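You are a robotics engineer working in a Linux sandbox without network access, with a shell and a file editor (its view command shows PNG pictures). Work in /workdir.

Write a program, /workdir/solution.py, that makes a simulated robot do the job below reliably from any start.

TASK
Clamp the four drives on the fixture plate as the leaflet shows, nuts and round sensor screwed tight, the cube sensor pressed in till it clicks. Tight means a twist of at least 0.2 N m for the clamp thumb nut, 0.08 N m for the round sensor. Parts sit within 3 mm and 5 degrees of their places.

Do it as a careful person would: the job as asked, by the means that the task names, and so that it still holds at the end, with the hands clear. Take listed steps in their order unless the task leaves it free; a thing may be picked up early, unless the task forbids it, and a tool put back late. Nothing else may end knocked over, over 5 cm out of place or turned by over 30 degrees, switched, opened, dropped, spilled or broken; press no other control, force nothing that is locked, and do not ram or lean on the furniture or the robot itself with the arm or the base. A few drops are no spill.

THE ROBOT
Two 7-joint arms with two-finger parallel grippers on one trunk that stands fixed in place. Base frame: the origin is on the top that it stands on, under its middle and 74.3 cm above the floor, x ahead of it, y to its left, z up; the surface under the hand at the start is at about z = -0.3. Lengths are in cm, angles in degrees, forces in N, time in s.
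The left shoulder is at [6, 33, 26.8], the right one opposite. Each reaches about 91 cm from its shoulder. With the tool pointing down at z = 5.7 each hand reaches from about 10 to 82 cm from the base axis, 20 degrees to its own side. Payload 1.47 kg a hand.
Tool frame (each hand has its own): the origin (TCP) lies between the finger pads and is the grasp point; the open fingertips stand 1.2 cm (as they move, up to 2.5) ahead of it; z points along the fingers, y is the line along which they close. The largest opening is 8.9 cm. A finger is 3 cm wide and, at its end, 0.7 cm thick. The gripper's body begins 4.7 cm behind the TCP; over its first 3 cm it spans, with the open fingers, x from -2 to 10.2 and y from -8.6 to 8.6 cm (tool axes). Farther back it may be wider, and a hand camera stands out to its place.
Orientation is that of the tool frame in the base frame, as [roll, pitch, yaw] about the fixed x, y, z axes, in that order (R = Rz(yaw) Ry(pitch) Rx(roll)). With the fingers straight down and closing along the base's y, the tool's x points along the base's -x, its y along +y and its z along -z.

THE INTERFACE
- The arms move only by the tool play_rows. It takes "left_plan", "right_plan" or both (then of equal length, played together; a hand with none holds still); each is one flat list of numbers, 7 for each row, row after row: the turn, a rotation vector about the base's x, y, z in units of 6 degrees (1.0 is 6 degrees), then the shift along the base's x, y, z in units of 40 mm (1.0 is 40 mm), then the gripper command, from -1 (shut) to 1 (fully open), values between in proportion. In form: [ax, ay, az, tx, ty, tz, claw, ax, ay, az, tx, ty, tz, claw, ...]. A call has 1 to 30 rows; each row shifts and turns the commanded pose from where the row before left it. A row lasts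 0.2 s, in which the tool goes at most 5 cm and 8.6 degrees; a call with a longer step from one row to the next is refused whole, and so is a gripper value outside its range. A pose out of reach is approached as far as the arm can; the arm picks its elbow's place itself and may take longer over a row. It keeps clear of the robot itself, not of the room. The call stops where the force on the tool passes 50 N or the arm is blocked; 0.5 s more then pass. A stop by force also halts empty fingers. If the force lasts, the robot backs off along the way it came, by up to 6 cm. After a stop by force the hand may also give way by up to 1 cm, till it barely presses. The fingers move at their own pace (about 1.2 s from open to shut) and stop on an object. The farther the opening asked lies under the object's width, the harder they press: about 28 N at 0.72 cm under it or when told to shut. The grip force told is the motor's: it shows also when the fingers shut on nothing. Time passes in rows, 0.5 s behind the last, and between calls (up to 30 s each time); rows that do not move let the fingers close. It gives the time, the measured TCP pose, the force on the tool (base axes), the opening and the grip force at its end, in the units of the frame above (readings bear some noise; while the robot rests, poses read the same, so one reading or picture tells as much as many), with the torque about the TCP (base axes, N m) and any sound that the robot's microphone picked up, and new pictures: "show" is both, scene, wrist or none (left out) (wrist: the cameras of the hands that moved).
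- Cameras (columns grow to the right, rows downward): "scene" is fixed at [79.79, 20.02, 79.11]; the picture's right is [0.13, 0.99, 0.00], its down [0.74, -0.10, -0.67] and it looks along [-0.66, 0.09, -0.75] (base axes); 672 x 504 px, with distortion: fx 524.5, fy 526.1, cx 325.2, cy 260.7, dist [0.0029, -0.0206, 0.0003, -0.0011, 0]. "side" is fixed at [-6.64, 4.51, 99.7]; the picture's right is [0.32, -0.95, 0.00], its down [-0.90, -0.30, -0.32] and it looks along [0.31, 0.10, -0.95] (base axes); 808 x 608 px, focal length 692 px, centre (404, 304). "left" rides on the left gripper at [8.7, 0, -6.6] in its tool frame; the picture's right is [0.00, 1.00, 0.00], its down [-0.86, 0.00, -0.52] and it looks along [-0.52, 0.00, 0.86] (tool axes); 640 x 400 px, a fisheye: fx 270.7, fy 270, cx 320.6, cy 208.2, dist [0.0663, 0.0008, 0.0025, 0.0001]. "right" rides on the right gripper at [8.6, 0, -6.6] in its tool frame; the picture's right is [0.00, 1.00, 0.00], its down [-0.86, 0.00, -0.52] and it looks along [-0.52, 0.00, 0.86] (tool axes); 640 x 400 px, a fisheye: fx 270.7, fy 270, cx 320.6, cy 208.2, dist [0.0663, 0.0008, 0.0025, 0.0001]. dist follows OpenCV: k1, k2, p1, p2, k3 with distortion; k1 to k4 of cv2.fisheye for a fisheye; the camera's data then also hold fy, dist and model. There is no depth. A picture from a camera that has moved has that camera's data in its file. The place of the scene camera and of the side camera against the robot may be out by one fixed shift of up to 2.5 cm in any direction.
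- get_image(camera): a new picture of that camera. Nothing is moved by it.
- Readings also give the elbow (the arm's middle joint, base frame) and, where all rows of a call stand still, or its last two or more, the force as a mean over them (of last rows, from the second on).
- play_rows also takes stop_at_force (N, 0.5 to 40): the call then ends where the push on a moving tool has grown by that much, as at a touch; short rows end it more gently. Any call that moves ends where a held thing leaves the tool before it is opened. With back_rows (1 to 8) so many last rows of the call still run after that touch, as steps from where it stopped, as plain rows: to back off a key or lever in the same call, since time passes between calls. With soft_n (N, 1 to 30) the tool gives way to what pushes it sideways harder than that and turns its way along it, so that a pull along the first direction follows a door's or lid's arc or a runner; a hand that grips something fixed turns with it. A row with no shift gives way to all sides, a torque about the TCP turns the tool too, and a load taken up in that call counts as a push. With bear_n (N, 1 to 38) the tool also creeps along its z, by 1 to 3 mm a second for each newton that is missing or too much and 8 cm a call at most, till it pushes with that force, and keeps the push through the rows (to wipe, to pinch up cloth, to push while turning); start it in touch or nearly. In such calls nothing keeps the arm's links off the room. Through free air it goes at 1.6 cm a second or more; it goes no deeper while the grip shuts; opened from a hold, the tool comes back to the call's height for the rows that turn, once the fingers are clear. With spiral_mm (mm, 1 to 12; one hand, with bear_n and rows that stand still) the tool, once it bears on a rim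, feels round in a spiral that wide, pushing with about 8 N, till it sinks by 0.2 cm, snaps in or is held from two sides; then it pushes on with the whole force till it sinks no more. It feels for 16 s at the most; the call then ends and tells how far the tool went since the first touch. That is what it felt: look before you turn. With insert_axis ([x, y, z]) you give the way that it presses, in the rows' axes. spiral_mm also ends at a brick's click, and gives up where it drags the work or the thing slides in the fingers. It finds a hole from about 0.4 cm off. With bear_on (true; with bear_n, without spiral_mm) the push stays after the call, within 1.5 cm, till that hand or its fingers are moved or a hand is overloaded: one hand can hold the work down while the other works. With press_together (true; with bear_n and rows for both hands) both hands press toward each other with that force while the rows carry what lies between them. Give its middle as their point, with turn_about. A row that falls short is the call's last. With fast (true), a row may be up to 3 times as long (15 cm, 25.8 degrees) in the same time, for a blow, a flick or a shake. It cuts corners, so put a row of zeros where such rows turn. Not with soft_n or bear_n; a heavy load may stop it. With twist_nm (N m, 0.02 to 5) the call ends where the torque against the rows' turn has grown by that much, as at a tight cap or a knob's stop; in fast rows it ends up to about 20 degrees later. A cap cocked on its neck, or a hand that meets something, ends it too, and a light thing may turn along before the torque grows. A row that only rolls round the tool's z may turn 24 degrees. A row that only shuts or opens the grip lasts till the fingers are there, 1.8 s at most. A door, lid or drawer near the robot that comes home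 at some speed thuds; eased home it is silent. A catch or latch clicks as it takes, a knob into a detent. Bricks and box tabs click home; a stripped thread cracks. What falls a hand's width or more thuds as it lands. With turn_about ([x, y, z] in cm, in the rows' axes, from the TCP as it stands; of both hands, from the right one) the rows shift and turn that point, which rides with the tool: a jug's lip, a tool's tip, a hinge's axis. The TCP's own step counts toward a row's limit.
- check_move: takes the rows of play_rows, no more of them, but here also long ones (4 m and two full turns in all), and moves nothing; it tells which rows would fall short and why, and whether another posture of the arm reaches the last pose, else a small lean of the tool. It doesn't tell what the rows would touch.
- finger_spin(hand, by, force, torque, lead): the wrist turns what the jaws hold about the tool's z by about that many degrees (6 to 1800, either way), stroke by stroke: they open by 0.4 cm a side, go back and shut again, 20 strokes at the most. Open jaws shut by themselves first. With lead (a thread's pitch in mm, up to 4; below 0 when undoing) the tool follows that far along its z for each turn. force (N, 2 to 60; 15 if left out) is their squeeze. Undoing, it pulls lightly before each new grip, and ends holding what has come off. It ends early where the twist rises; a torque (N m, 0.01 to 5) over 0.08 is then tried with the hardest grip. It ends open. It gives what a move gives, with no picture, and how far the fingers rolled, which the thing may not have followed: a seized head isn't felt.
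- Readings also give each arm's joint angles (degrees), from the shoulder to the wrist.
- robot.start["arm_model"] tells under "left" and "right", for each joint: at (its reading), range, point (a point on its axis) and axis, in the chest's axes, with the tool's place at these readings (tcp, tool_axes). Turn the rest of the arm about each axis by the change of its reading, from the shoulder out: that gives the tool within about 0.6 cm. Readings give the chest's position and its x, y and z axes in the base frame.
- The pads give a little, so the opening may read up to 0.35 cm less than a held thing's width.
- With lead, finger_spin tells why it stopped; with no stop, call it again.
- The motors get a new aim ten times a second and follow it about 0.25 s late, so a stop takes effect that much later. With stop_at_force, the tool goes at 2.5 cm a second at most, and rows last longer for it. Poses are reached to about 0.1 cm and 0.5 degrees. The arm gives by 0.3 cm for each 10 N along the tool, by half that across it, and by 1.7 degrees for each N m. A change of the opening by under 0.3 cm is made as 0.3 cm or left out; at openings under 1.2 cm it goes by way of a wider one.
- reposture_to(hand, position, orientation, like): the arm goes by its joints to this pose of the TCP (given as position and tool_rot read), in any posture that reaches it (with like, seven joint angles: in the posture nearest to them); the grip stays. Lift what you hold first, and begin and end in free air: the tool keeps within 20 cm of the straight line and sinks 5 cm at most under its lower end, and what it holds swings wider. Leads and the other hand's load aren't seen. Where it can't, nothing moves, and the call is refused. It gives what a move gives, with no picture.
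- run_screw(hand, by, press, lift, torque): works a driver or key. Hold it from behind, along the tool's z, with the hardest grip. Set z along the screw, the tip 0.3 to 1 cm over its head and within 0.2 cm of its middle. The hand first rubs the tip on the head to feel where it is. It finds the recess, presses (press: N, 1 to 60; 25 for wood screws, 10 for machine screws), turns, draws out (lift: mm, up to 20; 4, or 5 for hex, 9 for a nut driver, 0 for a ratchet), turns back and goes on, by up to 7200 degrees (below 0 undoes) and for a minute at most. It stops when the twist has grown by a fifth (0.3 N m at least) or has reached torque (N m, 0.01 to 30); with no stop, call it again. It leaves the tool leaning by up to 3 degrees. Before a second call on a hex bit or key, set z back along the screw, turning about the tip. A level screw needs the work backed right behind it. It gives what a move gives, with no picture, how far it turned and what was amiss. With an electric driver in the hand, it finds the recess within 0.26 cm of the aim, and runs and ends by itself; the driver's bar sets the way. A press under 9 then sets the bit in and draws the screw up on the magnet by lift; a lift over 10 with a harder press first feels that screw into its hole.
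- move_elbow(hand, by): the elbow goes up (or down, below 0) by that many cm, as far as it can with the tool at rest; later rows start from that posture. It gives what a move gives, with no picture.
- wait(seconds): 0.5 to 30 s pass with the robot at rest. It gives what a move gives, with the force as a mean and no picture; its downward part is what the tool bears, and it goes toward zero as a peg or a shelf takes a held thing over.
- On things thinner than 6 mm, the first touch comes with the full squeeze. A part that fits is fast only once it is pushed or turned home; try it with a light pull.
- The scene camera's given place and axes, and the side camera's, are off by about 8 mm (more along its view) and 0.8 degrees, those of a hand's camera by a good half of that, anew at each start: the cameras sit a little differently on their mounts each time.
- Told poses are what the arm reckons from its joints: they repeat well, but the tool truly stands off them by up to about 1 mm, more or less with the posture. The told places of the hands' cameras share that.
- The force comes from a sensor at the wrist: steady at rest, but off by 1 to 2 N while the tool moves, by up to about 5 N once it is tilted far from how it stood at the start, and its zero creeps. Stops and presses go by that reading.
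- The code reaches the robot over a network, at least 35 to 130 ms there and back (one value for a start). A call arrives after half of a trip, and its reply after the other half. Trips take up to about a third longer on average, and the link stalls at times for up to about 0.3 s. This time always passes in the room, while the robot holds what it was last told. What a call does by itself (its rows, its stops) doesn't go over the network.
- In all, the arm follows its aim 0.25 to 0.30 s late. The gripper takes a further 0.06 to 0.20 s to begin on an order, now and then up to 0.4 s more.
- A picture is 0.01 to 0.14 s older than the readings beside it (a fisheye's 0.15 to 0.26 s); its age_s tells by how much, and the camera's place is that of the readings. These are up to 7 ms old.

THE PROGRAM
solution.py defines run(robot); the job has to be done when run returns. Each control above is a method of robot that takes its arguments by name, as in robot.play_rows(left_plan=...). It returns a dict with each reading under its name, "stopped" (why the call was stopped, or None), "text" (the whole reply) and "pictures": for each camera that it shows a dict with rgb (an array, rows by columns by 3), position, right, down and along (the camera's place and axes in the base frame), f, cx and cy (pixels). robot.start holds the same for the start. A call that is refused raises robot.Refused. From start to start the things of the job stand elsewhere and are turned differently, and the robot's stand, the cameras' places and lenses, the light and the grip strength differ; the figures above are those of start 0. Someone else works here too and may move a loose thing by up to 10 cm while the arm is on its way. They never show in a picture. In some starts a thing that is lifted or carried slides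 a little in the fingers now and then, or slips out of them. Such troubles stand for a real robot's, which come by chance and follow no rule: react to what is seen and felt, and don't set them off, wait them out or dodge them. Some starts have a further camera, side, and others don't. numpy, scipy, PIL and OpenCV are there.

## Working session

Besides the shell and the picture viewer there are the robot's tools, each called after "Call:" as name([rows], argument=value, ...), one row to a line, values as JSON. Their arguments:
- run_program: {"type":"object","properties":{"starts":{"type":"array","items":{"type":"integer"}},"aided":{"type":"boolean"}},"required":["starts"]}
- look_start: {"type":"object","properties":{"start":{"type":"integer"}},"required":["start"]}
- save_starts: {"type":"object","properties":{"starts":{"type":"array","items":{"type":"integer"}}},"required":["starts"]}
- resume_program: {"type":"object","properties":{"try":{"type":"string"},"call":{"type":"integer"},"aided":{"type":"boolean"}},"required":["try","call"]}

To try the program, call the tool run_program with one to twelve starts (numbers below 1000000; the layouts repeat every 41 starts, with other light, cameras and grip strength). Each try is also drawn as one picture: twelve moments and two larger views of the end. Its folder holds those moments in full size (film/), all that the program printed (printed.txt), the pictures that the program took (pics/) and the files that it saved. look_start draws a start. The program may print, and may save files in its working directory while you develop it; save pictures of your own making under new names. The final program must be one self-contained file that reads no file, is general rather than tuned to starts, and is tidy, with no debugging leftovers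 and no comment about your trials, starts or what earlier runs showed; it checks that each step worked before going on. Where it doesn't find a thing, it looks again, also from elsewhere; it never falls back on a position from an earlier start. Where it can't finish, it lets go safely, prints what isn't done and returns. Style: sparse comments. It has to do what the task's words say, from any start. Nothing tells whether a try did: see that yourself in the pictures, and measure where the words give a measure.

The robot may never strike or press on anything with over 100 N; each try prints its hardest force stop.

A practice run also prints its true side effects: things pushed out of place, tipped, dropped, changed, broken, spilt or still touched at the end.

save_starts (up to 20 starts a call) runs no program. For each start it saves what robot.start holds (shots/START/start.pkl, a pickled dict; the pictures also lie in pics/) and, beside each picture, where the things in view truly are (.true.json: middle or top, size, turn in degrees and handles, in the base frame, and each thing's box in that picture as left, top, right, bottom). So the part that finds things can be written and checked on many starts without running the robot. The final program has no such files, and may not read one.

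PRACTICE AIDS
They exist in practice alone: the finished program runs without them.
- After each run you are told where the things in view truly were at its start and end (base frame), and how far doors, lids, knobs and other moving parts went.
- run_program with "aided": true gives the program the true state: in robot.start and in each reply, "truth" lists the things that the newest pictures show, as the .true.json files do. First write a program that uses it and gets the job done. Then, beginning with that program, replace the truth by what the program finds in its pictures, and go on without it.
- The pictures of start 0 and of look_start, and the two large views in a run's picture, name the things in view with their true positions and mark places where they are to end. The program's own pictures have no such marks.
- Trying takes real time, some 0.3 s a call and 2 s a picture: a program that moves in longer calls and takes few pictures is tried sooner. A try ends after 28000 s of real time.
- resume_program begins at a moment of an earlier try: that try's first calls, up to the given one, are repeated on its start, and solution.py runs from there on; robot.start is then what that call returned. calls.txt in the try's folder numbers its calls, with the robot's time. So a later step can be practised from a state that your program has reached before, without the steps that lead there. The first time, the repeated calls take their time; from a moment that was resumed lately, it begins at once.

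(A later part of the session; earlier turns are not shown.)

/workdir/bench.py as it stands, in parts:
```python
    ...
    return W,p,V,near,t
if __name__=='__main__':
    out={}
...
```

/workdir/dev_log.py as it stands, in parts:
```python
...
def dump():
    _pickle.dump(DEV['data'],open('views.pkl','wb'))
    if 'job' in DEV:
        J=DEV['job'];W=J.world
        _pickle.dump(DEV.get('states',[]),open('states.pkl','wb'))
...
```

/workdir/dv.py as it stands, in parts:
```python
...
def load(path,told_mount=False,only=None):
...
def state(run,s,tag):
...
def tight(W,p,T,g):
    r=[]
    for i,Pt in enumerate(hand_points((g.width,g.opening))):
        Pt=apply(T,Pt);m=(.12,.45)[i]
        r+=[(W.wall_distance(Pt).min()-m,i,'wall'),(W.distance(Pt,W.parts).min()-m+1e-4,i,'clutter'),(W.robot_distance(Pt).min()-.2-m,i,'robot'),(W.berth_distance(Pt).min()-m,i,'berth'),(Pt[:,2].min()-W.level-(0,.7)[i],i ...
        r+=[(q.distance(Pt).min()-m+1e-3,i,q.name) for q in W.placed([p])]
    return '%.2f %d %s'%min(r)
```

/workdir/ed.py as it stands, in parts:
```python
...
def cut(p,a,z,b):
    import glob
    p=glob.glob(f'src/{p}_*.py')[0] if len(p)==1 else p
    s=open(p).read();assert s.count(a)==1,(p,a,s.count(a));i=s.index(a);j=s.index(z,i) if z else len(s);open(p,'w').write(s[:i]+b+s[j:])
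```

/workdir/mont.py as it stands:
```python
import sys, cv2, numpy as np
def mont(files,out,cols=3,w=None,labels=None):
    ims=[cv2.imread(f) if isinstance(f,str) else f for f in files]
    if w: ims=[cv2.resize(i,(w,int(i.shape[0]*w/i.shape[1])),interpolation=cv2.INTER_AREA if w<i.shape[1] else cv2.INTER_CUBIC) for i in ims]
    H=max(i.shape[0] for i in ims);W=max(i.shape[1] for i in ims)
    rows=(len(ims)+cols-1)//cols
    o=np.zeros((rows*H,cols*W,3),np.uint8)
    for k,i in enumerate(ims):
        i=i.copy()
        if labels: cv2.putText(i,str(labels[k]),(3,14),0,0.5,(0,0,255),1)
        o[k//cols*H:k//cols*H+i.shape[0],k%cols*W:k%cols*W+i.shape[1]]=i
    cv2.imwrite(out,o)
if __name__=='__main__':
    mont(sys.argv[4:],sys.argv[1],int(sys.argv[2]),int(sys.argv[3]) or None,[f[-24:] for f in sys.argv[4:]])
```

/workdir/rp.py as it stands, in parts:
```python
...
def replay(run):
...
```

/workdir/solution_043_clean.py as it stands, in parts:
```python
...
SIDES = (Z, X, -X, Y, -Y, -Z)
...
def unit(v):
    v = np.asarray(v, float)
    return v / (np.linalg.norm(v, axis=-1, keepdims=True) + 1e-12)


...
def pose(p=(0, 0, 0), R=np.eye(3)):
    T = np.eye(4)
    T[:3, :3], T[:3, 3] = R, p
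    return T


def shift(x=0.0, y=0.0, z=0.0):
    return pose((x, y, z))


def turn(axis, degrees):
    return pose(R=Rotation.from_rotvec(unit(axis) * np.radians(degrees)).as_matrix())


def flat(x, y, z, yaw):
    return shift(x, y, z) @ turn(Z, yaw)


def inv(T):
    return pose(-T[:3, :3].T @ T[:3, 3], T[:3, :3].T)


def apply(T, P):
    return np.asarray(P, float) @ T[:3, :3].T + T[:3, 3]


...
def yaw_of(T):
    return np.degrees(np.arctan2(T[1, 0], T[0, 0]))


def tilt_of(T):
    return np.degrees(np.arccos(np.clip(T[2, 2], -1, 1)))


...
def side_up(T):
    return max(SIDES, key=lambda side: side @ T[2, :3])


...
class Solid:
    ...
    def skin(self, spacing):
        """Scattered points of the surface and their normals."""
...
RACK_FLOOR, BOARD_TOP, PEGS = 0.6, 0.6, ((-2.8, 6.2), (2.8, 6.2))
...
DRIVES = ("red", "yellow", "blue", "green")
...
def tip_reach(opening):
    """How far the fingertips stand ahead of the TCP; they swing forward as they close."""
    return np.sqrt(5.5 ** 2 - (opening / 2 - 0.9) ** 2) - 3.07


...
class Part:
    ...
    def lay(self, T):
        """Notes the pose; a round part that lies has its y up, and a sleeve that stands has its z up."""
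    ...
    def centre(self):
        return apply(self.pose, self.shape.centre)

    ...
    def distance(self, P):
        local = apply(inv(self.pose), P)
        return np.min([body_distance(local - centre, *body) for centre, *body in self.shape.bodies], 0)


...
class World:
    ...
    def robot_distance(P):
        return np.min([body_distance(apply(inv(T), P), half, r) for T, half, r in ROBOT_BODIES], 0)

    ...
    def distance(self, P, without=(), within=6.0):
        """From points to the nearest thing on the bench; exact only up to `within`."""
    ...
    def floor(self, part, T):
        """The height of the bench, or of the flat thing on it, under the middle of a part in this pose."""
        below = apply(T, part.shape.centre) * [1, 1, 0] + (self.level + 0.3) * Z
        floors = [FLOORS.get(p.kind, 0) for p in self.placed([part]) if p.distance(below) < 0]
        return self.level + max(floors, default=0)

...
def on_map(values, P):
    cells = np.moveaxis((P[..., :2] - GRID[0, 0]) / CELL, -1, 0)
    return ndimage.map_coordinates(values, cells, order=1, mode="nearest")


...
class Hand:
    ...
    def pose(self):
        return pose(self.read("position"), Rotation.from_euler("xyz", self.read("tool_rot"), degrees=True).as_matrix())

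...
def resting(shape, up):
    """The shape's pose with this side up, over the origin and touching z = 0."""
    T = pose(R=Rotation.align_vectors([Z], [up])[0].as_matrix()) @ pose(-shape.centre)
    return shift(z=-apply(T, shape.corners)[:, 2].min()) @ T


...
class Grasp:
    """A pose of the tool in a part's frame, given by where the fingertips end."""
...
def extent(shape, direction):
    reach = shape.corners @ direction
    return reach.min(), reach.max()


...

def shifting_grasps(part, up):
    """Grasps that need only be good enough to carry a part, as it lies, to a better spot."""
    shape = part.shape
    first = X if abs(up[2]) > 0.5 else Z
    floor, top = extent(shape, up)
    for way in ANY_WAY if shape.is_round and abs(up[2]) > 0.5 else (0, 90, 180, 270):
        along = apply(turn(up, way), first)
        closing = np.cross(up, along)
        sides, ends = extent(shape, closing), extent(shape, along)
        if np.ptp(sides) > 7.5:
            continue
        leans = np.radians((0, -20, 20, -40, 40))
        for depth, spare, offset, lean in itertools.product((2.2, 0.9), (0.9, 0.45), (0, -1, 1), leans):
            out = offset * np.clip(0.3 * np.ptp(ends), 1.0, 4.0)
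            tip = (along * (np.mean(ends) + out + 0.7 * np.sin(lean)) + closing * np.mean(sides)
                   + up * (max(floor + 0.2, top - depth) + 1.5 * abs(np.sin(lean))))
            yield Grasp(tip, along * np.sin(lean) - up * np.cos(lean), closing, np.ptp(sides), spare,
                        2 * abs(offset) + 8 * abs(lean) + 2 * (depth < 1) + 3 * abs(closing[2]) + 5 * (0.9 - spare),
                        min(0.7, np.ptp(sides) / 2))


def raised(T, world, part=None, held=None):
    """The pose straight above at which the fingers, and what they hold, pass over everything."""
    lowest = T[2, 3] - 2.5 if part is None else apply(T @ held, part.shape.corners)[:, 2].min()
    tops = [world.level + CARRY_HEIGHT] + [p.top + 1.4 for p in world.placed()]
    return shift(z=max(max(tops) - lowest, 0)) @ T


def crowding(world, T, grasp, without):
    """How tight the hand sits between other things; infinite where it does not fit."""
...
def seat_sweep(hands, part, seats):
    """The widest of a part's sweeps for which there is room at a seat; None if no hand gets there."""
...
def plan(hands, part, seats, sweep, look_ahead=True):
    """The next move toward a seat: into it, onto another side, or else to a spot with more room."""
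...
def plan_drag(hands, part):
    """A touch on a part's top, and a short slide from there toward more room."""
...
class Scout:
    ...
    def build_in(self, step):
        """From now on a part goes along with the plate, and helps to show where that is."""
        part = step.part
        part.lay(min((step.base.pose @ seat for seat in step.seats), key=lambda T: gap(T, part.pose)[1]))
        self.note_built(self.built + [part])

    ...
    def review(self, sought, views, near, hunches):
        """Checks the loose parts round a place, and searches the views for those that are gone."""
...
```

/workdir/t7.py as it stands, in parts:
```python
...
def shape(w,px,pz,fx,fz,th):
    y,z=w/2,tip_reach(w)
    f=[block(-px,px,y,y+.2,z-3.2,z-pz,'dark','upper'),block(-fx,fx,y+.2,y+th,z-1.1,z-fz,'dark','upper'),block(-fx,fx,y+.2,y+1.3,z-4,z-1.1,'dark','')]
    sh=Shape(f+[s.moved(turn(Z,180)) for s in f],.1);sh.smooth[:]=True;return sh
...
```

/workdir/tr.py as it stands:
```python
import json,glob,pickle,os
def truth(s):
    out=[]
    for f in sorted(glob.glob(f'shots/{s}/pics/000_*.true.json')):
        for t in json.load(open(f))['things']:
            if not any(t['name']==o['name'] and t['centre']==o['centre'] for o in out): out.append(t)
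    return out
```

View /workdir/v/a.png

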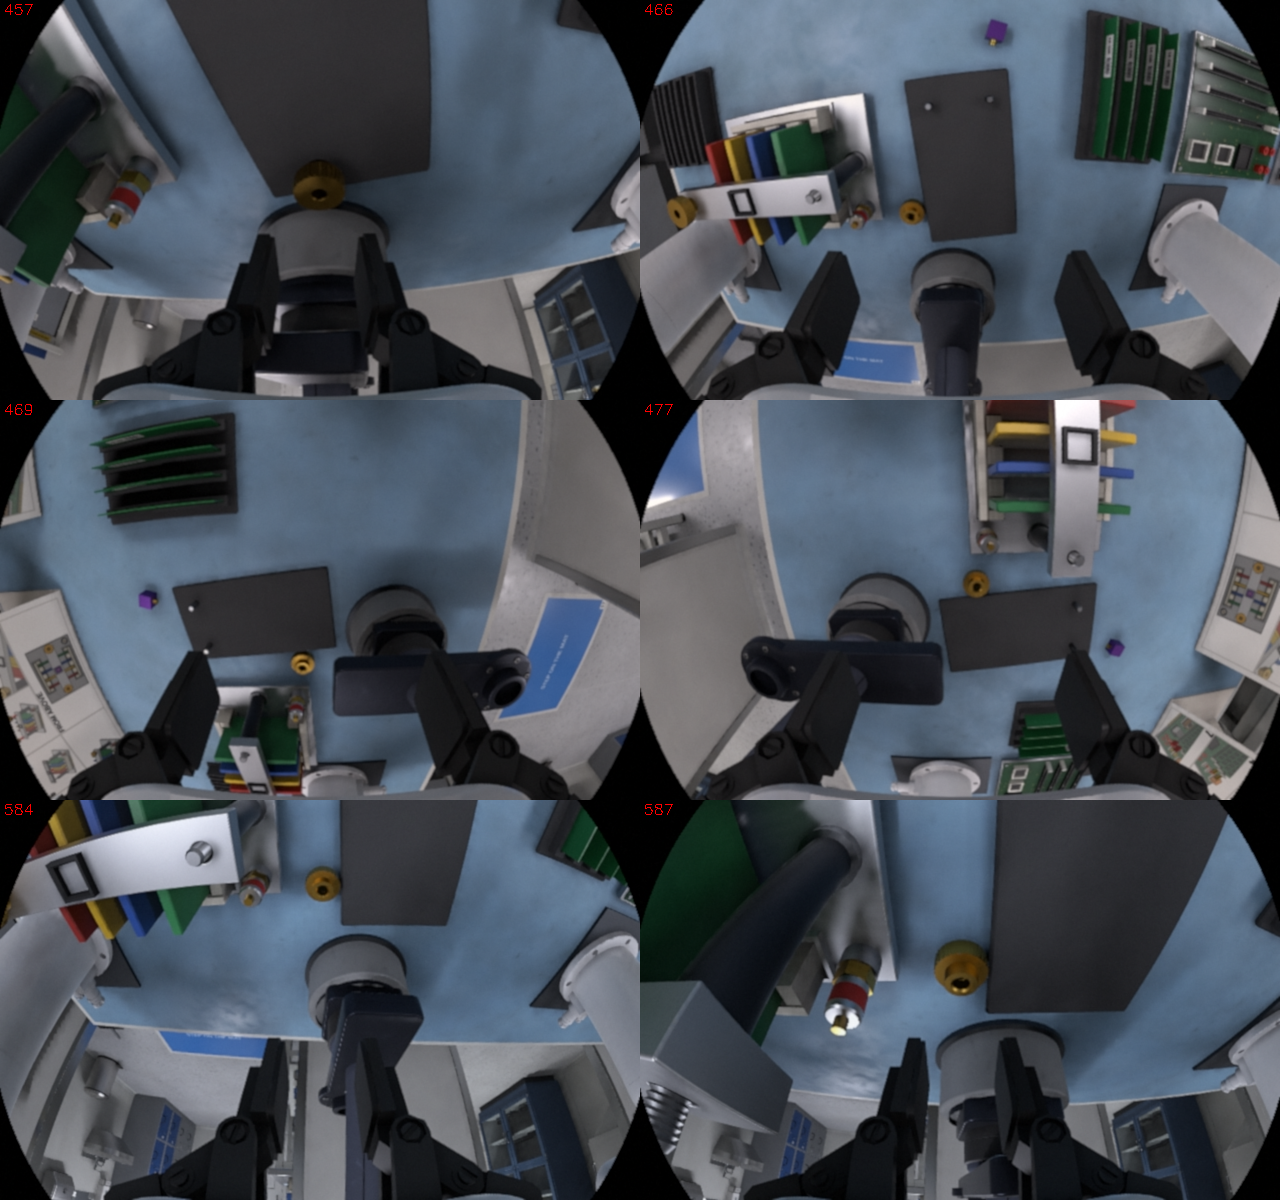

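```bash
cd /workdir && grep -n '"nut"' -A2 src/c_shapes.py; grep -n "BOARD_TOP" src/c_shapes.py | head -3; sed -n '/^class Shape/,/^SHAPES/p' src/c_shapes.py; grep -n "def hand_points" -A28 src/*.py | cut -d- -f3-; grep -n "def tip_reach" -A5 src/*.py | cut -d- -f3-; cat dv.py; cat ed.py
```

```text
183:    "nut": Shape([rod(0.8, 0, 0.7, "brass"), rod(1.33, 0.7, 1.9, "brass"), rod(0.44, -0.005, 1.905, "hole")],
184-                 0.12, is_round=True),
185-    "round": Shape([rod(0.93, 0, 0.8, "olive", sides=6), rod(0.8, 0.8, 2.5, "steel"), rod(0.81, 1.25, 2.15, "maroon"),
125:RACK_FLOOR, BOARD_TOP, PEGS = 0.6, 0.6, ((-2.8, 6.2), (2.8, 6.2))
190:    "board": Shape([block(-5, 5, -9, 9, 0, BOARD_TOP, "dark")], 0.4,
191:                   [((0, 0, BOARD_TOP / 2), (5, 9, BOARD_TOP / 2), False)]
class Shape:
    """Edge and surface samples of a part, and the coarse bodies (centre, half size, round) that bound it."""

    def __init__(self, solids, spacing, bodies=None, is_round=False):
        self.solids, self.spacing, self.is_round = solids, spacing, is_round
        self.corners = np.concatenate([np.r_[s.low, s.high] for s in solids])
        low, high = self.corners.min(0), self.corners.max(0)
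        self.centre, self.half = (low + high) / 2, (high - low) / 2
        self.bodies = bodies or [(self.centre, self.half, is_round)]
        rows, paints, skins, skin_paints = [], [], [], []
        for solid in solids:
            others = [s for s in solids if s is not solid]
            for a, b, n1, n2 in solid.edges():
                count = max(1, round(norm(b - a) / spacing))
                P = a + np.outer((np.arange(count) + 0.5) / count, b - a)
                P = P[~self.seam(P, n1, n2, [s for s in others if s.paint == solid.paint])]
                rows += [(*p, *((b - a) / count), *n1, *n2) for p in P]
                paints += [solid.paint] * len(P)
            P, N = solid.skin(1.6 * spacing)
            bare = ~np.any([s.holds(P + 0.004 * N) for s in others] + [np.zeros(len(P), bool)], 0)
            skins.append(np.c_[P, N][bare])
            skin_paints += [solid.paint] * bare.sum()
        self.points, self.steps, self.n1, self.n2 = np.split(np.array(rows), 4, 1)
        self.smooth = (self.n1 * self.n2).sum(1) > 0.9
        self.skin, self.skin_normals = np.split(np.concatenate(skins), 2, 1)
        self.paints, self.skin_paints = np.array(paints), np.array(skin_paints)

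    @staticmethod
    def seam(P, n1, n2, others):
        """Where a face runs on flush into another piece, so that no edge shows."""
        def inside(offset):
            return np.any([s.holds(P + 0.02 * offset) for s in others] + [np.zeros(len(P), bool)], 0)
        return (inside(n1 - n2) | inside(n2 - n1)) & ~inside(n1 + n2)

    def hides(self, P, eye):
        hidden = np.zeros(len(P), bool)
        near = norm(np.cross(unit(eye - P), self.centre - P)) < norm(self.half)
        if near.any():
            hidden[near] = np.any([s.hides(P[near], eye) for s in self.solids], 0)
        return hidden


PLATE_TOP, STUD_X, STUD_TOP, COLLAR_TOP = 1.2, 7.2, 11.25, 1.5
BOSS, BOSS_TOP, BOSS_STUD_TOP = (7.4, -5.2), 2.4, 2.9
POCKET_Y, POCKET_FLOOR, RIM_TOP = 4.8, 1.3, 1.6
SLOTS, SLOT_FLOOR = (-3.9, -1.3, 1.3, 3.9), 0.8
SLEEVE_SEAT, SLEEVE_LENGTH, BAR_THICKNESS, CLIP_TOP = 1.78, 7.32, 1.2, 1.6
BAR_SEAT = SLEEVE_SEAT + SLEEVE_LENGTH
RACK_FLOOR, BOARD_TOP, PEGS = 0.6, 0.6, ((-2.8, 6.2), (2.8, 6.2))
# The leaflet's order, toward the round sensor.
DRIVES = ("red", "yellow", "blue", "green")


def plate_shape():
    solids = [block(-9, 9, -6.8, 6.8, 0, PLATE_TOP - 0.06, "pale", "top"),
              rod(1.0, PLATE_TOP, BOSS_TOP, "steel", at=BOSS),
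              rod(0.25, BOSS_TOP, BOSS_STUD_TOP, "steel", "", BOSS, 8)]
    bodies = [((0, 0, RIM_TOP / 2), (9, 6.8, RIM_TOP / 2), False), ((*BOSS, BOSS_TOP / 2), (1, 1, BOSS_TOP / 2), True)]
    for side in (-1, 1):
        at = (side * STUD_X, 0)
        solids += [rod(1.25, PLATE_TOP, COLLAR_TOP, "steel", at=at),
                   rod(0.4, COLLAR_TOP, STUD_TOP, "steel", "upper", at)]
        bodies.append(((*at, STUD_TOP / 2), (0.4, 0.4, STUD_TOP / 2), True))
        for axis, length, inner in ((0, 5.75, 1.05), (1, 1.45, 5.35)):
            profile = np.array([(0, PLATE_TOP), (0.4, PLATE_TOP), (0.4, RIM_TOP), (0.15, RIM_TOP), (0, RIM_TOP - 0.15)])
            wall = rail(axis, -length, length, profile + [inner, 0], "steel")
            solids += [wall.moved(flat(0, side * POCKET_Y, 0, yaw)) for yaw in (0, 180)]
    return Shape(solids, 0.25, bodies)


def comb_shape():
    solids = [rail(0, -5.3, 5.3, [(-1, 0), (-0.25, 0), (-0.25, 2.75), (-0.5, 3), (-1, 3)], "cream"),
              block(-5.3, 5.3, -0.25, 1, 0, SLOT_FLOOR, "cream")]
    for x in (-2.6, 0, 2.6):
        tooth = np.array([(-0.88, SLOT_FLOOR), (0.88, SLOT_FLOOR), (0.88, 2.75), (0.64, 3), (-0.64, 3), (-0.88, 2.75)])
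        solids.append(rail(1, -0.25, 1, tooth + [x, 0], "cream"))
    for side in (-1, 1):
        tooth = np.array([(4.32, SLOT_FLOOR), (5.3, SLOT_FLOOR), (5.3, 3), (4.56, 3), (4.32, 2.75)])
        solids.append(rail(1, -0.25, 1, tooth * [side, 1], "cream"))
    return Shape(solids, 0.2)


def bar_shape():
    top = BAR_THICKNESS
    wall = rail(0, -1.13, 1.13, [(0.83, top + 0.02), (1.13, top + 0.02), (1.13, CLIP_TOP), (0.83, CLIP_TOP)], "dark")
    return Shape([block(-8.6, 8.6, -1.5, 1.5, top - 0.03, top, "pale", "top"),
                  block(-8.6, 8.6, -1.5, 1.5, 0.03, top - 0.03, "steel", ""),
                  block(-8.6, 8.6, -1.5, 1.5, 0.03, 0, "pale", "top")]
                 + [rod(0.5, *face, "hole", "top", (x, 0))
                    for x in (-STUD_X, STUD_X) for face in ((top, top + 0.005), (0, -0.005))]
                 + [wall.moved(turn(Z, yaw)) for yaw in (0, 90, 180, 270)], 0.2,
                 [((0, 0, top / 2), (8.6, 1.5, top / 2), False),
                  ((0, 0, CLIP_TOP / 2), (1.13, 1.13, CLIP_TOP / 2), False)])


def drive_shape(paint):
    return Shape([block(-0.34, 0.34, -5, 5, 0, 7, paint), block(-0.348, -0.34, -2.8, 2.8, 1.7, 5, "label", ""),
                  block(-0.22, 0.22, 5, 5.008, 0.8, 5.2, "hole", "")], 0.25)


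SHAPES = {
src/c_shapes.py:244:def hand_points(openings):
    """Points on the fingers, and on the rest of the hand, in the tool frame."""
    fingers, links = [], []
    for opening in openings:
        y, z = opening / 2, tip_reach(opening)
        fingers += [shell((-1.45, y, z - 3.8), (1.45, y + 0.7, z - 0.03), 0.7),
                    shell((-1.3, y + 1.35, z - 4.5), (1.3, y + 1.35, z - 1.2), 0.7)]
        links += [shell((-1.5, y + out, z - back), (1.5, y + out, z - back), 0.75)
                  for out, back in ((1.8, 4.5), (2.4, 5.1), (3, 5.7), (3.7, 6), (4.4, 6.3), (5.1, 6.5), (5.1, 7.5))]
    fingers, links = np.concatenate(fingers), np.concatenate(links)
    wrist = shell((-4.3, -5, -16), (3.6, 5, -9), 1.3)
    rest = [links, links * [1, -1, 1], shell((-2.2, -5.3, -8), (2.2, 5.3, -4.7), 1.1),
            wrist[norm(wrist[:, :2]) < 5.6], shell((7, -1.6, -10), (10.5, 1.6, -6), 1.1),
            shell((-5.9, -1.6, -12.2), (-3.5, 1.6, -8.1), 1.2), np.linspace((3.5, 0, -11), (7, 0, -8.5), 5)]
    return np.r_[fingers, fingers * [1, -1, 1]], np.concatenate(rest)
src/c_shapes.py:212:def tip_reach(opening):
    """How far the fingertips stand ahead of the TCP; they swing forward as they close."""
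    return np.sqrt(5.5 ** 2 - (opening / 2 - 0.9) ** 2) - 3.07


def finger_solids(opening):
import sys,pickle,time,glob,os;sys.path.insert(0,'src')
import importlib
globals().update({k:v for k,v in importlib.import_module(sorted(os.path.basename(f)[:-3] for f in glob.glob('src/[a-z]_*.py'))[-1]).__dict__.items() if not k.startswith('__')})
from d_vision import *
from mont import mont
import tr
exec(open('dev_truth.py').read())
np.set_printoptions(linewidth=200,suppress=True,precision=3)
class Rb: start=pickle.load(open('shots/0/start.pkl','rb'))
def load(path,told_mount=False,only=None):
    D=pickle.load(open(path+'/views.pkl','rb'));R=dict(Rb.start);W=World();H={h:Hand(Rb,h,R,W) for h in HANDS};H['left'].other=H['right'];H['right'].other=H['left'];V=[]
    pics=[f for f in sorted(glob.glob(path+'/pics/*.png'),key=lambda f:int(os.path.basename(f).split('_')[0])) if not os.path.basename(f).startswith('000_')]
    for i,d in enumerate(D):
        if only and not only(i,d,D): V.append(None);continue
        if 'rgb' not in d['pic']: d['pic']['rgb']=cv2.imread(pics[i-len(D)])[...,::-1].copy()
        h=d['hand'];a=H[h]
        for k in HANDS: R[k+'_joint angles']=d['q'][k]
        R[h+'_position']=d['tool'][:3,3];R[h+'_tool_rot']=Rotation.from_matrix(d['tool'][:3,:3]).as_euler('xyz',degrees=True);R[h+'_gripper_width']=d['opening']
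        a.load=d['load'] and Part(d['parts'][d['load']][0],d['load']);a.held=d['held']
        if told_mount: a.mount=d['mount'];a.gains=d.get('gains',a.gains)
        v=View(d['pic'],a);v.d=d;V.append(v)
    for a in H.values(): a.load=None
    return W,H,V
def things(V):
    out=[]
    for v in V:
        for t in v.d['truth'] or []:
            if not any(t['name']==o['name'] and norm(np.subtract(t['centre'],o['centre']))<.3 for o in out): out.append(t)
    return out
def overlay(v,shape,T,others=(),size=380,half=None,found=False):
    o=Outline(v,shape,T,others,0)
    u=v.project(apply(T,shape.corners)) if not o.count else o.pixels
    c=(u.min(0)+u.max(0))/2;half=half or np.ptp(u,axis=0).max()/2+8;k=size/2/half
    im=cv2.warpAffine((255*(v.rgb[...,::-1]/255.)**.7).astype(np.uint8),np.array([[k,0,size/2-k*c[0]],[0,k,size/2-k*c[1]]]),(size,size),flags=cv2.INTER_CUBIC)
    if o.count:
        for p,a in zip(o.pixels,o.agreement(np.zeros(6),1).max(1)): cv2.circle(im,tuple((((p-c)*k+size/2)*16).astype(int).tolist()),14,(0,255,0) if a>.4 else (0,0,255),-1,cv2.LINE_AA,4)
    return im
def loadcal(s):
    W,H,V=load(f'runs/010_start{s}');f=f'runs/010_start{s}/cal.pkl'
    if not os.path.exists(f): c=calibrate(V);pickle.dump((c,{k:(h.mount,h.gains) for k,h in H.items()}),open(f,'wb'))
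    c,m=pickle.load(open(f,'rb'))
    for k,h in H.items(): h.mount,h.gains=m[k]
    return W,H,V,c
def world_at(W,v,skip=None):
    W.parts=[];W.level=v.d['level']
    for n,(k,T) in v.d['parts'].items():
        p=Part(k,n);W.parts.append(p)
        if T is not None and n!=skip: p.lay(T)
    return next((p for p in W.parts if p.name==skip),None)
def state(run,s,tag):
    st=[x for x in pickle.load(open(f'runs/{run}_start{s}/states.pkl','rb')) if x['tag']==tag][0]
    J=Job(Rb);W=J.world;W.level=st['level'];W.leaflets,W.bench,W.clutter,W.bare=[np.pad(m,((0,0),(GRID.shape[1]-m.shape[1],0)),'edge') for m in st['maps']];W.inland=(ndimage.distance_transform_edt(W.bench)-ndimage.distance_transform_edt(~W.bench))*CELL
    W.parts+=[Part(k,n) for k,n,_,_ in st['parts'][len(W.parts):]]
    for p,(k,n,T,l) in zip(W.parts,st['parts']): p.pose,p.last_seen=T,l
    for a,x in zip(J.steps,st['steps']):
        a.done,a.fastened=x
        if a.done: J.scout.build_in(a)
    return J,W,next(a for a in J.steps if a.part.name==tag)
def tight(W,p,T,g):
    r=[]
    for i,Pt in enumerate(hand_points((g.width,g.opening))):
        Pt=apply(T,Pt);m=(.12,.45)[i]
        r+=[(W.wall_distance(Pt).min()-m,i,'wall'),(W.distance(Pt,W.parts).min()-m+1e-4,i,'clutter'),(W.robot_distance(Pt).min()-.2-m,i,'robot'),(W.berth_distance(Pt).min()-m,i,'berth'),(Pt[:,2].min()-W.level-(0,.7)[i],i,'table')]
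        r+=[(q.distance(Pt).min()-m+1e-3,i,q.name) for q in W.placed([p])]
    return '%.2f %d %s'%min(r)
def sub(p,a,b):
    import glob
    p=glob.glob(f'src/{p}_*.py')[0] if len(p)==1 else p
    s=open(p).read();assert s.count(a)==1,(p,a,s.count(a));open(p,'w').write(s.replace(a,b))
def cut(p,a,z,b):
    import glob
    p=glob.glob(f'src/{p}_*.py')[0] if len(p)==1 else p
    s=open(p).read();assert s.count(a)==1,(p,a,s.count(a));i=s.index(a);j=s.index(z,i) if z else len(s);open(p,'w').write(s[:i]+b+s[j:])
```

```bash
cd /workdir && cat > t105.py <<'E'
from rp import *
import time,pickle,sys
def built(run,upto):
    J,view=replay(run);S=J.scout
    for s in J.steps[:upto]:
        s.part.lay(s.base.pose@s.seats[0]);S.build_in(s)
    return J,view
if __name__=='__main__':
    J,view=built('043_start145',11);S=J.scout;step=J.steps[11];nut=step.part
    nut.pose=None;nut.last_seen=np.array([8.6,-.9,5])
    V=[view(n) for n in (466,469,477,480)]
    print(S.review(nut,V,nut.last_seen,[]),nut.pose,side_up(nut.pose),J.world.level)
    seats=[step.base.pose@s for s in step.seats]
    t=time.time();print(plan(J.hands,nut,seats,30),time.time()-t)
    print(sum(np.isfinite(crowding(J.world,nut.pose@g.tool,g,[nut])) for g in shifting_grasps(nut,side_up(nut.pose))))
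    print(plan_drag(J.hands,nut),time.time()-t)
E
OMP_NUM_THREADS=1 python3 t105.py
```

```text
True [[-0.943 -0.333 -0.002 10.454]
 [-0.333  0.943 -0.006  4.358]
 [ 0.004 -0.006 -1.     1.548]
 [ 0.     0.     0.     1.   ]] [-0. -0. -1.] -0.3425988630240489
(<g_motion.Hand object at 0x7f2b049751d0>, <k_grasps.Grasp object at 0x7f2af0fb72a0>, array([[-1.   ,  0.   , -0.   , 32.4  ],
       [ 0.   ,  1.   ,  0.   ,  4.8  ],
       [ 0.   ,  0.   , -1.   ,  1.562],
       [ 0.   ,  0.   ,  0.   ,  1.   ]])) 2.063654661178589
7
None 4.286100387573242
```

```bash
cd /workdir && cat > t106.py <<'E'
from t105 import *
J,view=built('043_start145',11);S=J.scout;step=J.steps[11];nut=step.part;W=J.world
nut.lay(flat(10.45,4.36,W.level,20)@resting(nut.shape,-Z))
pickle.dump(dict(level=W.level,maps=(W.leaflets,W.bench,W.clutter,W.bare),parts=[(p.kind,p.name,p.pose,p.last_seen) for p in W.parts],steps=[(s.part in S.built,s.fastened) for s in J.steps],tag=nut.name),open('/tmp/st145.pkl','wb'))
pickle.dump([pickle.load(open('/tmp/st145.pkl','rb'))],open('runs/043_start145/states.pkl','wb'))
R=[]
for g in shifting_grasps(nut,side_up(nut.pose)):
    T=nut.pose@g.tool;t=tight(W,nut,T,g)
    R.append((float(t.split()[0]),t,'yaw %.0f lean %.0f open %.2f tip'%(yaw_of(T),180-tilt_of(T),g.opening),apply(T,np.array([0,0,tip_reach(g.width)]))-[10.45,4.36,W.level]))
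for r in sorted(R,key=lambda r:-r[0])[:24]: print(*r[1:])
E
OMP_NUM_THREADS=1 python3 t106.py; ls runs/*/states.pkl | wc -l; cat t57.py | head -30; grep -h "slipped out" runs/0[34]*/printed.txt | sort | uniq -c
```

```text
0.35 0 board yaw 140 lean 40 open 3.55 tip [ 0.421 -0.354  1.974]
0.35 0 board yaw 140 lean 40 open 3.10 tip [ 0.421 -0.354  1.974]
0.25 1 robot yaw 140 lean 40 open 3.10 tip [-0.345  0.289  1.974]
0.16 1 robot yaw 140 lean 40 open 3.55 tip [-0.345  0.289  1.974]
-0.06 0 board yaw 140 lean 40 open 3.10 tip [-1.111  0.932  1.164]
-0.07 1 robot yaw 170 lean 0 open 3.55 tip [ 0.985 -0.174  1.01 ]
-0.07 1 robot yaw 170 lean 0 open 3.10 tip [ 0.985 -0.174  1.01 ]
-0.16 1 board yaw -40 lean 40 open 3.55 tip [-0.345  0.289  1.974]
-0.16 1 board yaw -40 lean 40 open 3.10 tip [-0.345  0.289  1.974]
-0.19 1 board yaw -40 lean 40 open 3.10 tip [-1.111  0.932  1.164]
-0.20 1 robot yaw -100 lean 20 open 3.55 tip [-0.215 -1.221  1.523]
-0.20 1 robot yaw -100 lean 20 open 3.10 tip [-0.215 -1.221  1.523]
-0.22 1 robot yaw -10 lean 0 open 3.55 tip [ 0.985 -0.174  1.01 ]
-0.22 1 robot yaw -10 lean 0 open 3.10 tip [ 0.985 -0.174  1.01 ]
-0.23 1 robot yaw 80 lean 0 open 3.55 tip [0.174 0.985 1.01 ]
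-0.23 1 robot yaw 80 lean 0 open 3.10 tip [0.174 0.985 1.01 ]
-0.23 0 board yaw 140 lean 40 open 3.55 tip [-1.111  0.932  1.164]
-0.23 0 board yaw -40 lean 40 open 3.55 tip [-1.111  0.932  1.164]
-0.24 1 clamp bar yaw 20 lean 20 open 3.11 tip [-1.165 -0.424  1.523]
-0.25 1 round sensor yaw 20 lean 20 open 3.56 tip [-1.165 -0.424  1.523]
-0.36 1 robot yaw 140 lean 40 open 3.10 tip [-1.111  0.932  1.974]
-0.36 1 robot yaw -40 lean 40 open 3.10 tip [-1.111  0.932  1.974]
-0.39 0 board yaw 140 lean 40 open 3.10 tip [-0.345  0.289  1.164]
-0.39 0 board yaw 140 lean 20 open 3.10 tip [ 0.583 -0.489  0.713]
146
import sys,glob,re,collections
ok=collections.Counter()
for f in sorted(glob.glob(f'runs/{sys.argv[1]}_*/log.txt')):
    for seg in open(f).read().split('\nSTEP ')[1:]:
        L=seg.split('\n');d=[l for l in L if l.startswith('DROP')]
        T=[' '.join(re.sub(r'(the )?(first|second|clamp|red|blue|green|yellow|round|cube) (thumb )?\w+ ?','',l[8:]).split()[:4]) for l in L if l.startswith('TROUBLE')]
        if not d and not any('FAILED' in l for l in L): continue
        done=any(l.startswith('DONE') for l in L);name=L[0].split(' call')[0]
        mode='rise' if d and 'rise' in d[0] else 'way'
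        ok[name.split()[-1] if 'sensor' not in name else name.split()[0],mode,done]+=1
        if len(T)>2 or not done: print(f[14:-8],name,mode,'OK' if done else 'FAIL',dict(collections.Counter(T[1:])))
print(sorted(ok.items()))
      2 Trying again: the blue drive slipped out of the fingers.
      4 Trying again: the clamp bar slipped out of the fingers.
      9 Trying again: the cube sensor slipped out of the fingers.
      1 Trying again: the first comb slipped out of the fingers.
      1 Trying again: the first sleeve slipped out of the fingers.
      5 Trying again: the first thumb nut slipped out of the fingers.
      5 Trying again: the red drive slipped out of the fingers.
     10 Trying again: the round sensor slipped out of the fingers.
      3 Trying again: the second comb slipped out of the fingers.
      2 Trying again: the second sleeve slipped out of the fingers.
      3 Trying again: the second thumb nut slipped out of the fingers.
      3 Trying again: the yellow drive slipped out of the fingers.
```

```bash
cd /workdir && cat > mc.py <<'E'
# mc.py make N | mc.py run TAG PART(0/1) [IDS..] : fallen parts, is there a plan?
from dv import *
SIDE={'comb':[Z,Y,-Y,-Y,-Z],'bar':[Z,Z,-Z,Y],'sleeve':[X],'nut':[Z,-Z,-Z,X],'round':[unit((0,1,-0.05))],'cube':[X,X,Z]}
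def make(N):
    rng=np.random.default_rng(1);out=[]
    fs=[f for f in sorted(glob.glob('runs/0*/states.pkl')) if f[5:8] in('034','035','038','040','042')]
    while len(out)<N:
        f=rng.choice(fs);run,s=f[5:8],int(f.split('start')[1].split('/')[0])
        tags=[x['tag'] for x in pickle.load(open(f,'rb'))];w=np.array([.3 if 'drive' in t else .6 if 'comb' in t else 1.5 if 'sensor' in t else 1 for t in tags])
        tag=str(rng.choice(tags,p=w/w.sum()));J,W,step=state(run,s,tag);p=step.part
        if p.pose is None: continue
        a,b=p.centre,(step.base.pose@step.seats[0])[:3,3]
        c=a+(b-a)*rng.choice([0,rng.uniform()])+rng.normal(0,4,3)
        ups=SIDE.get(p.kind,[X,-X]);R=turn(Z,rng.uniform(0,360))@resting(p.shape,ups[rng.integers(len(ups))])
        d=turn(Z,rng.uniform(0,360))[:3,0]
        for k in np.arange(0,5,.2):
            T=shift(*(c+k*d)[:2],W.level)@R;T=shift(z=min(W.floor(p,T)-W.level,BOARD_TOP))@T
            Q=apply(T,p.shape.skin[::2])+.03*Z
            if min(W.distance(Q,[p]).min(),W.robot_distance(Q).min(),on_map(W.inland,Q).min())>0: out.append((run,s,tag,T));break
    pickle.dump(out,open('mc_cases.pkl','wb'))
def case(i):
    run,s,tag,T=pickle.load(open('mc_cases.pkl','rb'))[i];J,W,step=state(run,s,tag);step.part.lay(T);return J,W,step
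def bite(p,g):
    x,y,z=apply(inv(g.tool),p.shape.skin).T;z=z-tip_reach(g.width);m=(np.abs(x)<1.35)&(z<-.15)
    return np.ptp(y[m]) if m.any() else 0
if __name__=='__main__':
    if sys.argv[1]=='make': make(int(sys.argv[2]));sys.exit()
    C=pickle.load(open('mc_cases.pkl','rb'));ids=list(map(int,sys.argv[4:])) or list(range(len(C)))
    for i in ids[int(sys.argv[3])::2]:
        J,W,step=case(i);p=step.part;t=time.time();seats=[step.base.pose@s for s in step.seats]
        sw=seat_sweep(J.hands,p,seats)
        if sw is None or p.kind=='round' and sw<20: continue
        m=plan(J.hands,p,seats,sw);r='ok'
        if not m: r='drag' if plan_drag(J.hands,p) else 'NONE'
        elif abs(bite(p,m[1])-m[1].width)>m[1].tolerance: r='MISS'
        print(i,r,p.kind if p.kind not in DRIVES else 'drive',side_up(p.pose).astype(int).tolist(),p.centre.round(0)[:2],'%.0fs'%(time.time()-t),file=open(f'/tmp/mc_{sys.argv[2]}.txt','a'))
E
export OMP_NUM_THREADS=1; python3 mc.py make 700; rm -f /tmp/mc_a.txt; (timeout 3000 python3 mc.py run a 0 & timeout 3000 python3 mc.py run a 1; wait) > /tmp/mc.err 2>&1 &
sleep 420; wc -l /tmp/mc_a.txt; cat /tmp/mc.err; grep -v " ok " /tmp/mc_a.txt
```

```text
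Still running in the background as job /tmp/bash_jobs.1000/8d775fdef4a5 (pid 19779).
```

```bash
cd /workdir; ls -l mc_cases.pkl; wc -l /tmp/mc_a.txt; cat /tmp/mc.err /tmp/bash_jobs.1000/8d775fdef4a5/stderr; grep -v " ok " /tmp/mc_a.txt; ps aux | grep mc.py | head -3
```

```text
agent    20122  0.0  0.0   4320  2680 ?        S    22:23   0:00 grep mc.pyls: cannot access 'mc_cases.pkl': No such file or directory
wc: /tmp/mc_a.txt: No such file or directory
cat: /tmp/mc.err: No such file or directory
grep: /tmp/mc_a.txt: No such file or directory
```

```bash
cd /workdir && kill -- -$(cat /tmp/bash_jobs.1000/8d775fdef4a5/pid); sed -i 's/^SIDE=/Scout.note_built=lambda self,parts:setattr(self,"built",parts)\nSIDE=/' mc.py; export OMP_NUM_THREADS=1; time python3 mc.py make 700; rm -f /tmp/mc_a.txt; (timeout 3000 python3 mc.py run a 0 & timeout 3000 python3 mc.py run a 1; wait) > /tmp/mc.err 2>&1; wc -l /tmp/mc_a.txt; cat /tmp/mc.err; grep -v " ok " /tmp/mc_a.txt
```

```text
Still running in the background as job /tmp/bash_jobs.1000/e61c42d66304 (pid 20137).
real	0m42.465s
user	0m41.678s
sys	0m0.740s
```

```bash
sleep 400; cd /workdir; wc -l /tmp/mc_a.txt; cat /tmp/mc.err; grep -v " ok " /tmp/mc_a.txt
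```

```text
537 /tmp/mc_a.txt
9 NONE nut [0, 0, 1] [ 59. -18.] 1s
59 MISS nut [0, 1, 0] [13.  5.] 20s
98 MISS round [0, 1, 0] [28.  5.] 5s
75 drag round [0, 1, 0] [33.  4.] 1s
97 MISS nut [0, 0, -1] [14. 25.] 2s
230 MISS nut [0, 1, 0] [17.  7.] 1s
246 NONE cube [1, 0, 0] [14.  7.] 1s
274 MISS cube [0, 0, 1] [21. 18.] 1s
137 MISS round [0, 1, 0] [27. -4.] 23s
149 drag cube [1, 0, 0] [7. 7.] 1s
310 MISS cube [0, 0, 1] [33.  8.] 2s
318 MISS cube [1, 0, 0] [23. 14.] 13s
380 drag cube [1, 0, 0] [27. -5.] 1s
390 MISS drive [1, 0, 0] [40. 37.] 1s
430 drag nut [0, 1, 0] [ 30. -14.] 1s
199 NONE nut [0, 0, -1] [12. 22.] 2s
265 drag round [0, 1, 0] [29. -2.] 1s
510 drag round [0, 1, 0] [30.  9.] 1s
512 drag sleeve [0, 1, 0] [36. 22.] 1s
293 MISS nut [0, 0, -1] [4. 6.] 2s
518 MISS nut [0, 0, -1] [32.  2.] 2s
544 MISS cube [0, 0, 1] [21. 19.] 2s
365 drag round [0, 1, 0] [25. 21.] 1s
403 MISS nut [0, 0, -1] [24. 36.] 2s
457 MISS cube [1, 0, 0] [28. 24.] 8s
```

```bash
cd /workdir; while [ ! -f /tmp/bash_jobs.1000/e61c42d66304/rc ]; do sleep 5; done; awk '{print $2}' /tmp/mc_a.txt | sort | uniq -c; grep -B1 "def hand_points" src/c_shapes.py; sed -n '184,189p' src/c_shapes.py; cat > /tmp/e.py <<'E'
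from ed import *
cut('k','def shifting_grasps','def raised','''def bite(shape, tip, approach, closing):
    """Where along their line the pads would close on a part; None unless they get a hold on faces square to them."""
    x, y, z = ((shape.skin - tip) @ np.c_[np.cross(closing, approach), closing, approach]).T
    inside = np.minimum(1.5 - np.abs(x), -z)
    met, held = y[inside > -0.1], y[(inside > 0.15) & (np.abs(shape.skin_normals @ closing) > 0.95)]
    return (met.min(), met.max()) if len(held) and np.ptp(held) > max(np.ptp(met) - 0.3, 0.62) else None


def shifting_grasps(part, up):
    """Grasps that need only be good enough to carry a part, as it lies, to a better spot."""
    shape = part.shape
    first = X if abs(up[2]) > 0.5 else Z
    floor, top = extent(shape, up)
    heights = sorted({max(floor + 0.2, top - depth) for depth in (2.2, 1.3, 0.9, 0.55)})
    leans = np.radians((0, -12, 12, -25, 25, -40, 40, -55, 55))
    for way in range(0, 360, 15 if shape.is_round and abs(up[2]) > 0.5 else 90):
        along = apply(turn(up, way), first)
        closing = np.cross(up, along)
        ends = extent(shape, along)
        for (rank, height), offset, lean in itertools.product(enumerate(heights), (0, -1, 1), leans):
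            out = offset * np.clip(0.3 * np.ptp(ends), 1.0, 4.0)
            approach = along * np.sin(lean) - up * np.cos(lean)
            tip = along * (np.mean(ends) + out + 0.7 * np.sin(lean)) + up * (height + 1.5 * abs(np.sin(lean)))
            sides = bite(shape, tip, approach, closing)
            for spare in (0.9, 0.45) if sides and np.ptp(sides) < 7.5 else ():
                width = round(np.ptp(sides), 1)
                yield Grasp(tip + closing * np.mean(sides), approach, closing, width, spare,
                            2 * abs(offset) + 8 * abs(lean) + 1.5 * rank + 3 * abs(closing[2]) + 5 * (0.9 - spare),
                            min(0.7, width / 2))


''')
E
PYTHONPATH=. python3 /tmp/e.py; cat > t107.py <<'E'
from dv import *
import collections
for k in ('comb','bar','sleeve','nut','round','cube','red'):
    for up in SIDES:
        p=Part(k,k)
        if p.shape.is_round and (up[0] or up[1]<0): continue
        G=list(shifting_grasps(p,up));b=min(G,key=lambda g:g.cost,default=None)
        print(k,up.astype(int).tolist(),dict(collections.Counter(float(g.width) for g in G)),b and (float(b.width),round(float(b.cost),1)))
E
python3 t107.py;python3 t106.py | head -12
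```

```text
     25 MISS
      5 NONE
     11 drag
    657 ok
@functools.lru_cache(None)
def hand_points(openings):
                 0.12, is_round=True),
    "round": Shape([rod(0.93, 0, 0.8, "olive", sides=6), rod(0.8, 0.8, 2.5, "steel"), rod(0.81, 1.25, 2.15, "maroon"),
                    Solid(rod(0.8, 2.5, 2.6, "steel").low, rod(0.7, 2.5, 2.6, "steel").high, "steel", "top"),
                    rod(0.28, 2.6, 3.1, "olive", sides=16)], 0.1, is_round=True),
    "cube": Shape([block(-0.785, 0.785, -0.785, 0.785, 0, 1.585, "purple"),
                   rod(0.26, 1.6, 2.2, "olive", sides=16)], 0.1),
comb [0, 0, 1] {2.0: 372} (2.0, 0.0)
comb [1, 0, 0] {2.0: 392, 3.0: 332} (2.0, 0.0)
comb [-1, 0, 0] {2.0: 364, 3.0: 336} (2.0, 0.0)
comb [0, 1, 0] {3.0: 340} (3.0, 3.0)
comb [0, -1, 0] {3.0: 412} (3.0, 3.0)
comb [0, 0, -1] {2.0: 384} (2.0, 0.0)
bar [0, 0, 1] {3.0: 256} (3.0, 0.0)
bar [1, 0, 0] {3.0: 328, 1.2: 400} (3.0, 0.0)
bar [-1, 0, 0] {3.0: 324, 1.2: 388} (3.0, 0.0)
bar [0, 1, 0] {1.6: 104, 1.2: 264} (1.6, 3.0)
bar [0, -1, 0] {1.6: 104, 1.2: 276} (1.6, 3.0)
bar [0, 0, -1] {3.0: 376} (3.0, 0.0)
sleeve [0, 0, 1] {1.8: 3648} (1.8, 0.0)
sleeve [0, 1, 0] {1.8: 240, 7.3: 316} (1.8, 0.0)
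sleeve [0, 0, -1] {1.8: 3620, 1.7: 4} (1.8, 0.0)
nut [0, 0, 1] {2.7: 3196, 2.6: 756} (2.7, 0.0)
nut [0, 1, 0] {2.7: 96, 2.6: 48, 1.9: 228, 1.2: 40} (2.7, 0.0)
nut [0, 0, -1] {2.7: 1100, 1.6: 508, 2.6: 608, 1.7: 44, 1.8: 8} (2.7, 0.0)
round [0, 0, 1] {1.6: 2024, 1.7: 84, 1.8: 12} (1.6, 0.0)
round [0, 1, 0] {1.8: 116, 1.6: 124, 3.1: 192, 2.6: 40} (1.8, 0.0)
round [0, 0, -1] {1.6: 1032, 1.8: 1828, 1.7: 396, 1.9: 116} (1.6, 0.0)
cube [0, 0, 1] {1.6: 416} (1.6, 0.0)
cube [1, 0, 0] {1.6: 468, 2.2: 188} (1.6, 0.0)
cube [-1, 0, 0] {1.6: 464, 2.2: 188} (1.6, 0.0)
cube [0, 1, 0] {1.6: 460, 2.2: 192} (1.6, 0.0)
cube [0, -1, 0] {1.6: 480, 2.2: 192} (1.6, 0.0)
cube [0, 0, -1] {1.6: 736} (1.6, 0.0)
red [0, 0, 1] {0.7: 388} (0.7, 0.0)
red [1, 0, 0] {7.0: 24} (7.0, 3.0)
red [-1, 0, 0] {7.0: 48} (7.0, 3.0)
red [0, 1, 0] {0.7: 380, 7.0: 232} (0.7, 0.0)
red [0, -1, 0] {0.7: 352, 7.0: 216} (0.7, 0.0)
red [0, 0, -1] {0.7: 372} (0.7, 0.0)
0.67 1 round sensor yaw 5 lean 12 open 2.05 tip [-0.145 -0.014  1.672]
0.52 1 round sensor yaw 5 lean 12 open 2.05 tip [-1.141 -0.102  1.672]
0.50 1 round sensor yaw 5 lean 12 open 2.50 tip [-0.145 -0.014  1.672]
0.44 1 round sensor yaw 5 lean 12 open 2.50 tip [-1.141 -0.102  1.672]
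0.26 0 table yaw 125 lean 55 open 3.15 tip [-0.903  1.289  1.429]
0.22 0 board yaw 125 lean 55 open 3.60 tip [-0.903  1.289  1.429]
0.16 1 second sleeve yaw 155 lean 55 open 2.05 tip [-0.521  0.24   2.589]
0.10 1 robot yaw 170 lean 0 open 2.50 tip [ 0.985 -0.173  1.36 ]
0.10 1 robot yaw 170 lean 0 open 2.05 tip [ 0.985 -0.173  1.36 ]
0.09 1 round sensor yaw 20 lean 12 open 2.05 tip [0.803 0.291 1.322]
0.03 1 round sensor yaw 20 lean 25 open 2.05 tip [-1.217 -0.444  1.994]
0.02 1 round sensor yaw 20 lean 25 open 2.50 tip [-1.217 -0.444  1.994]
```

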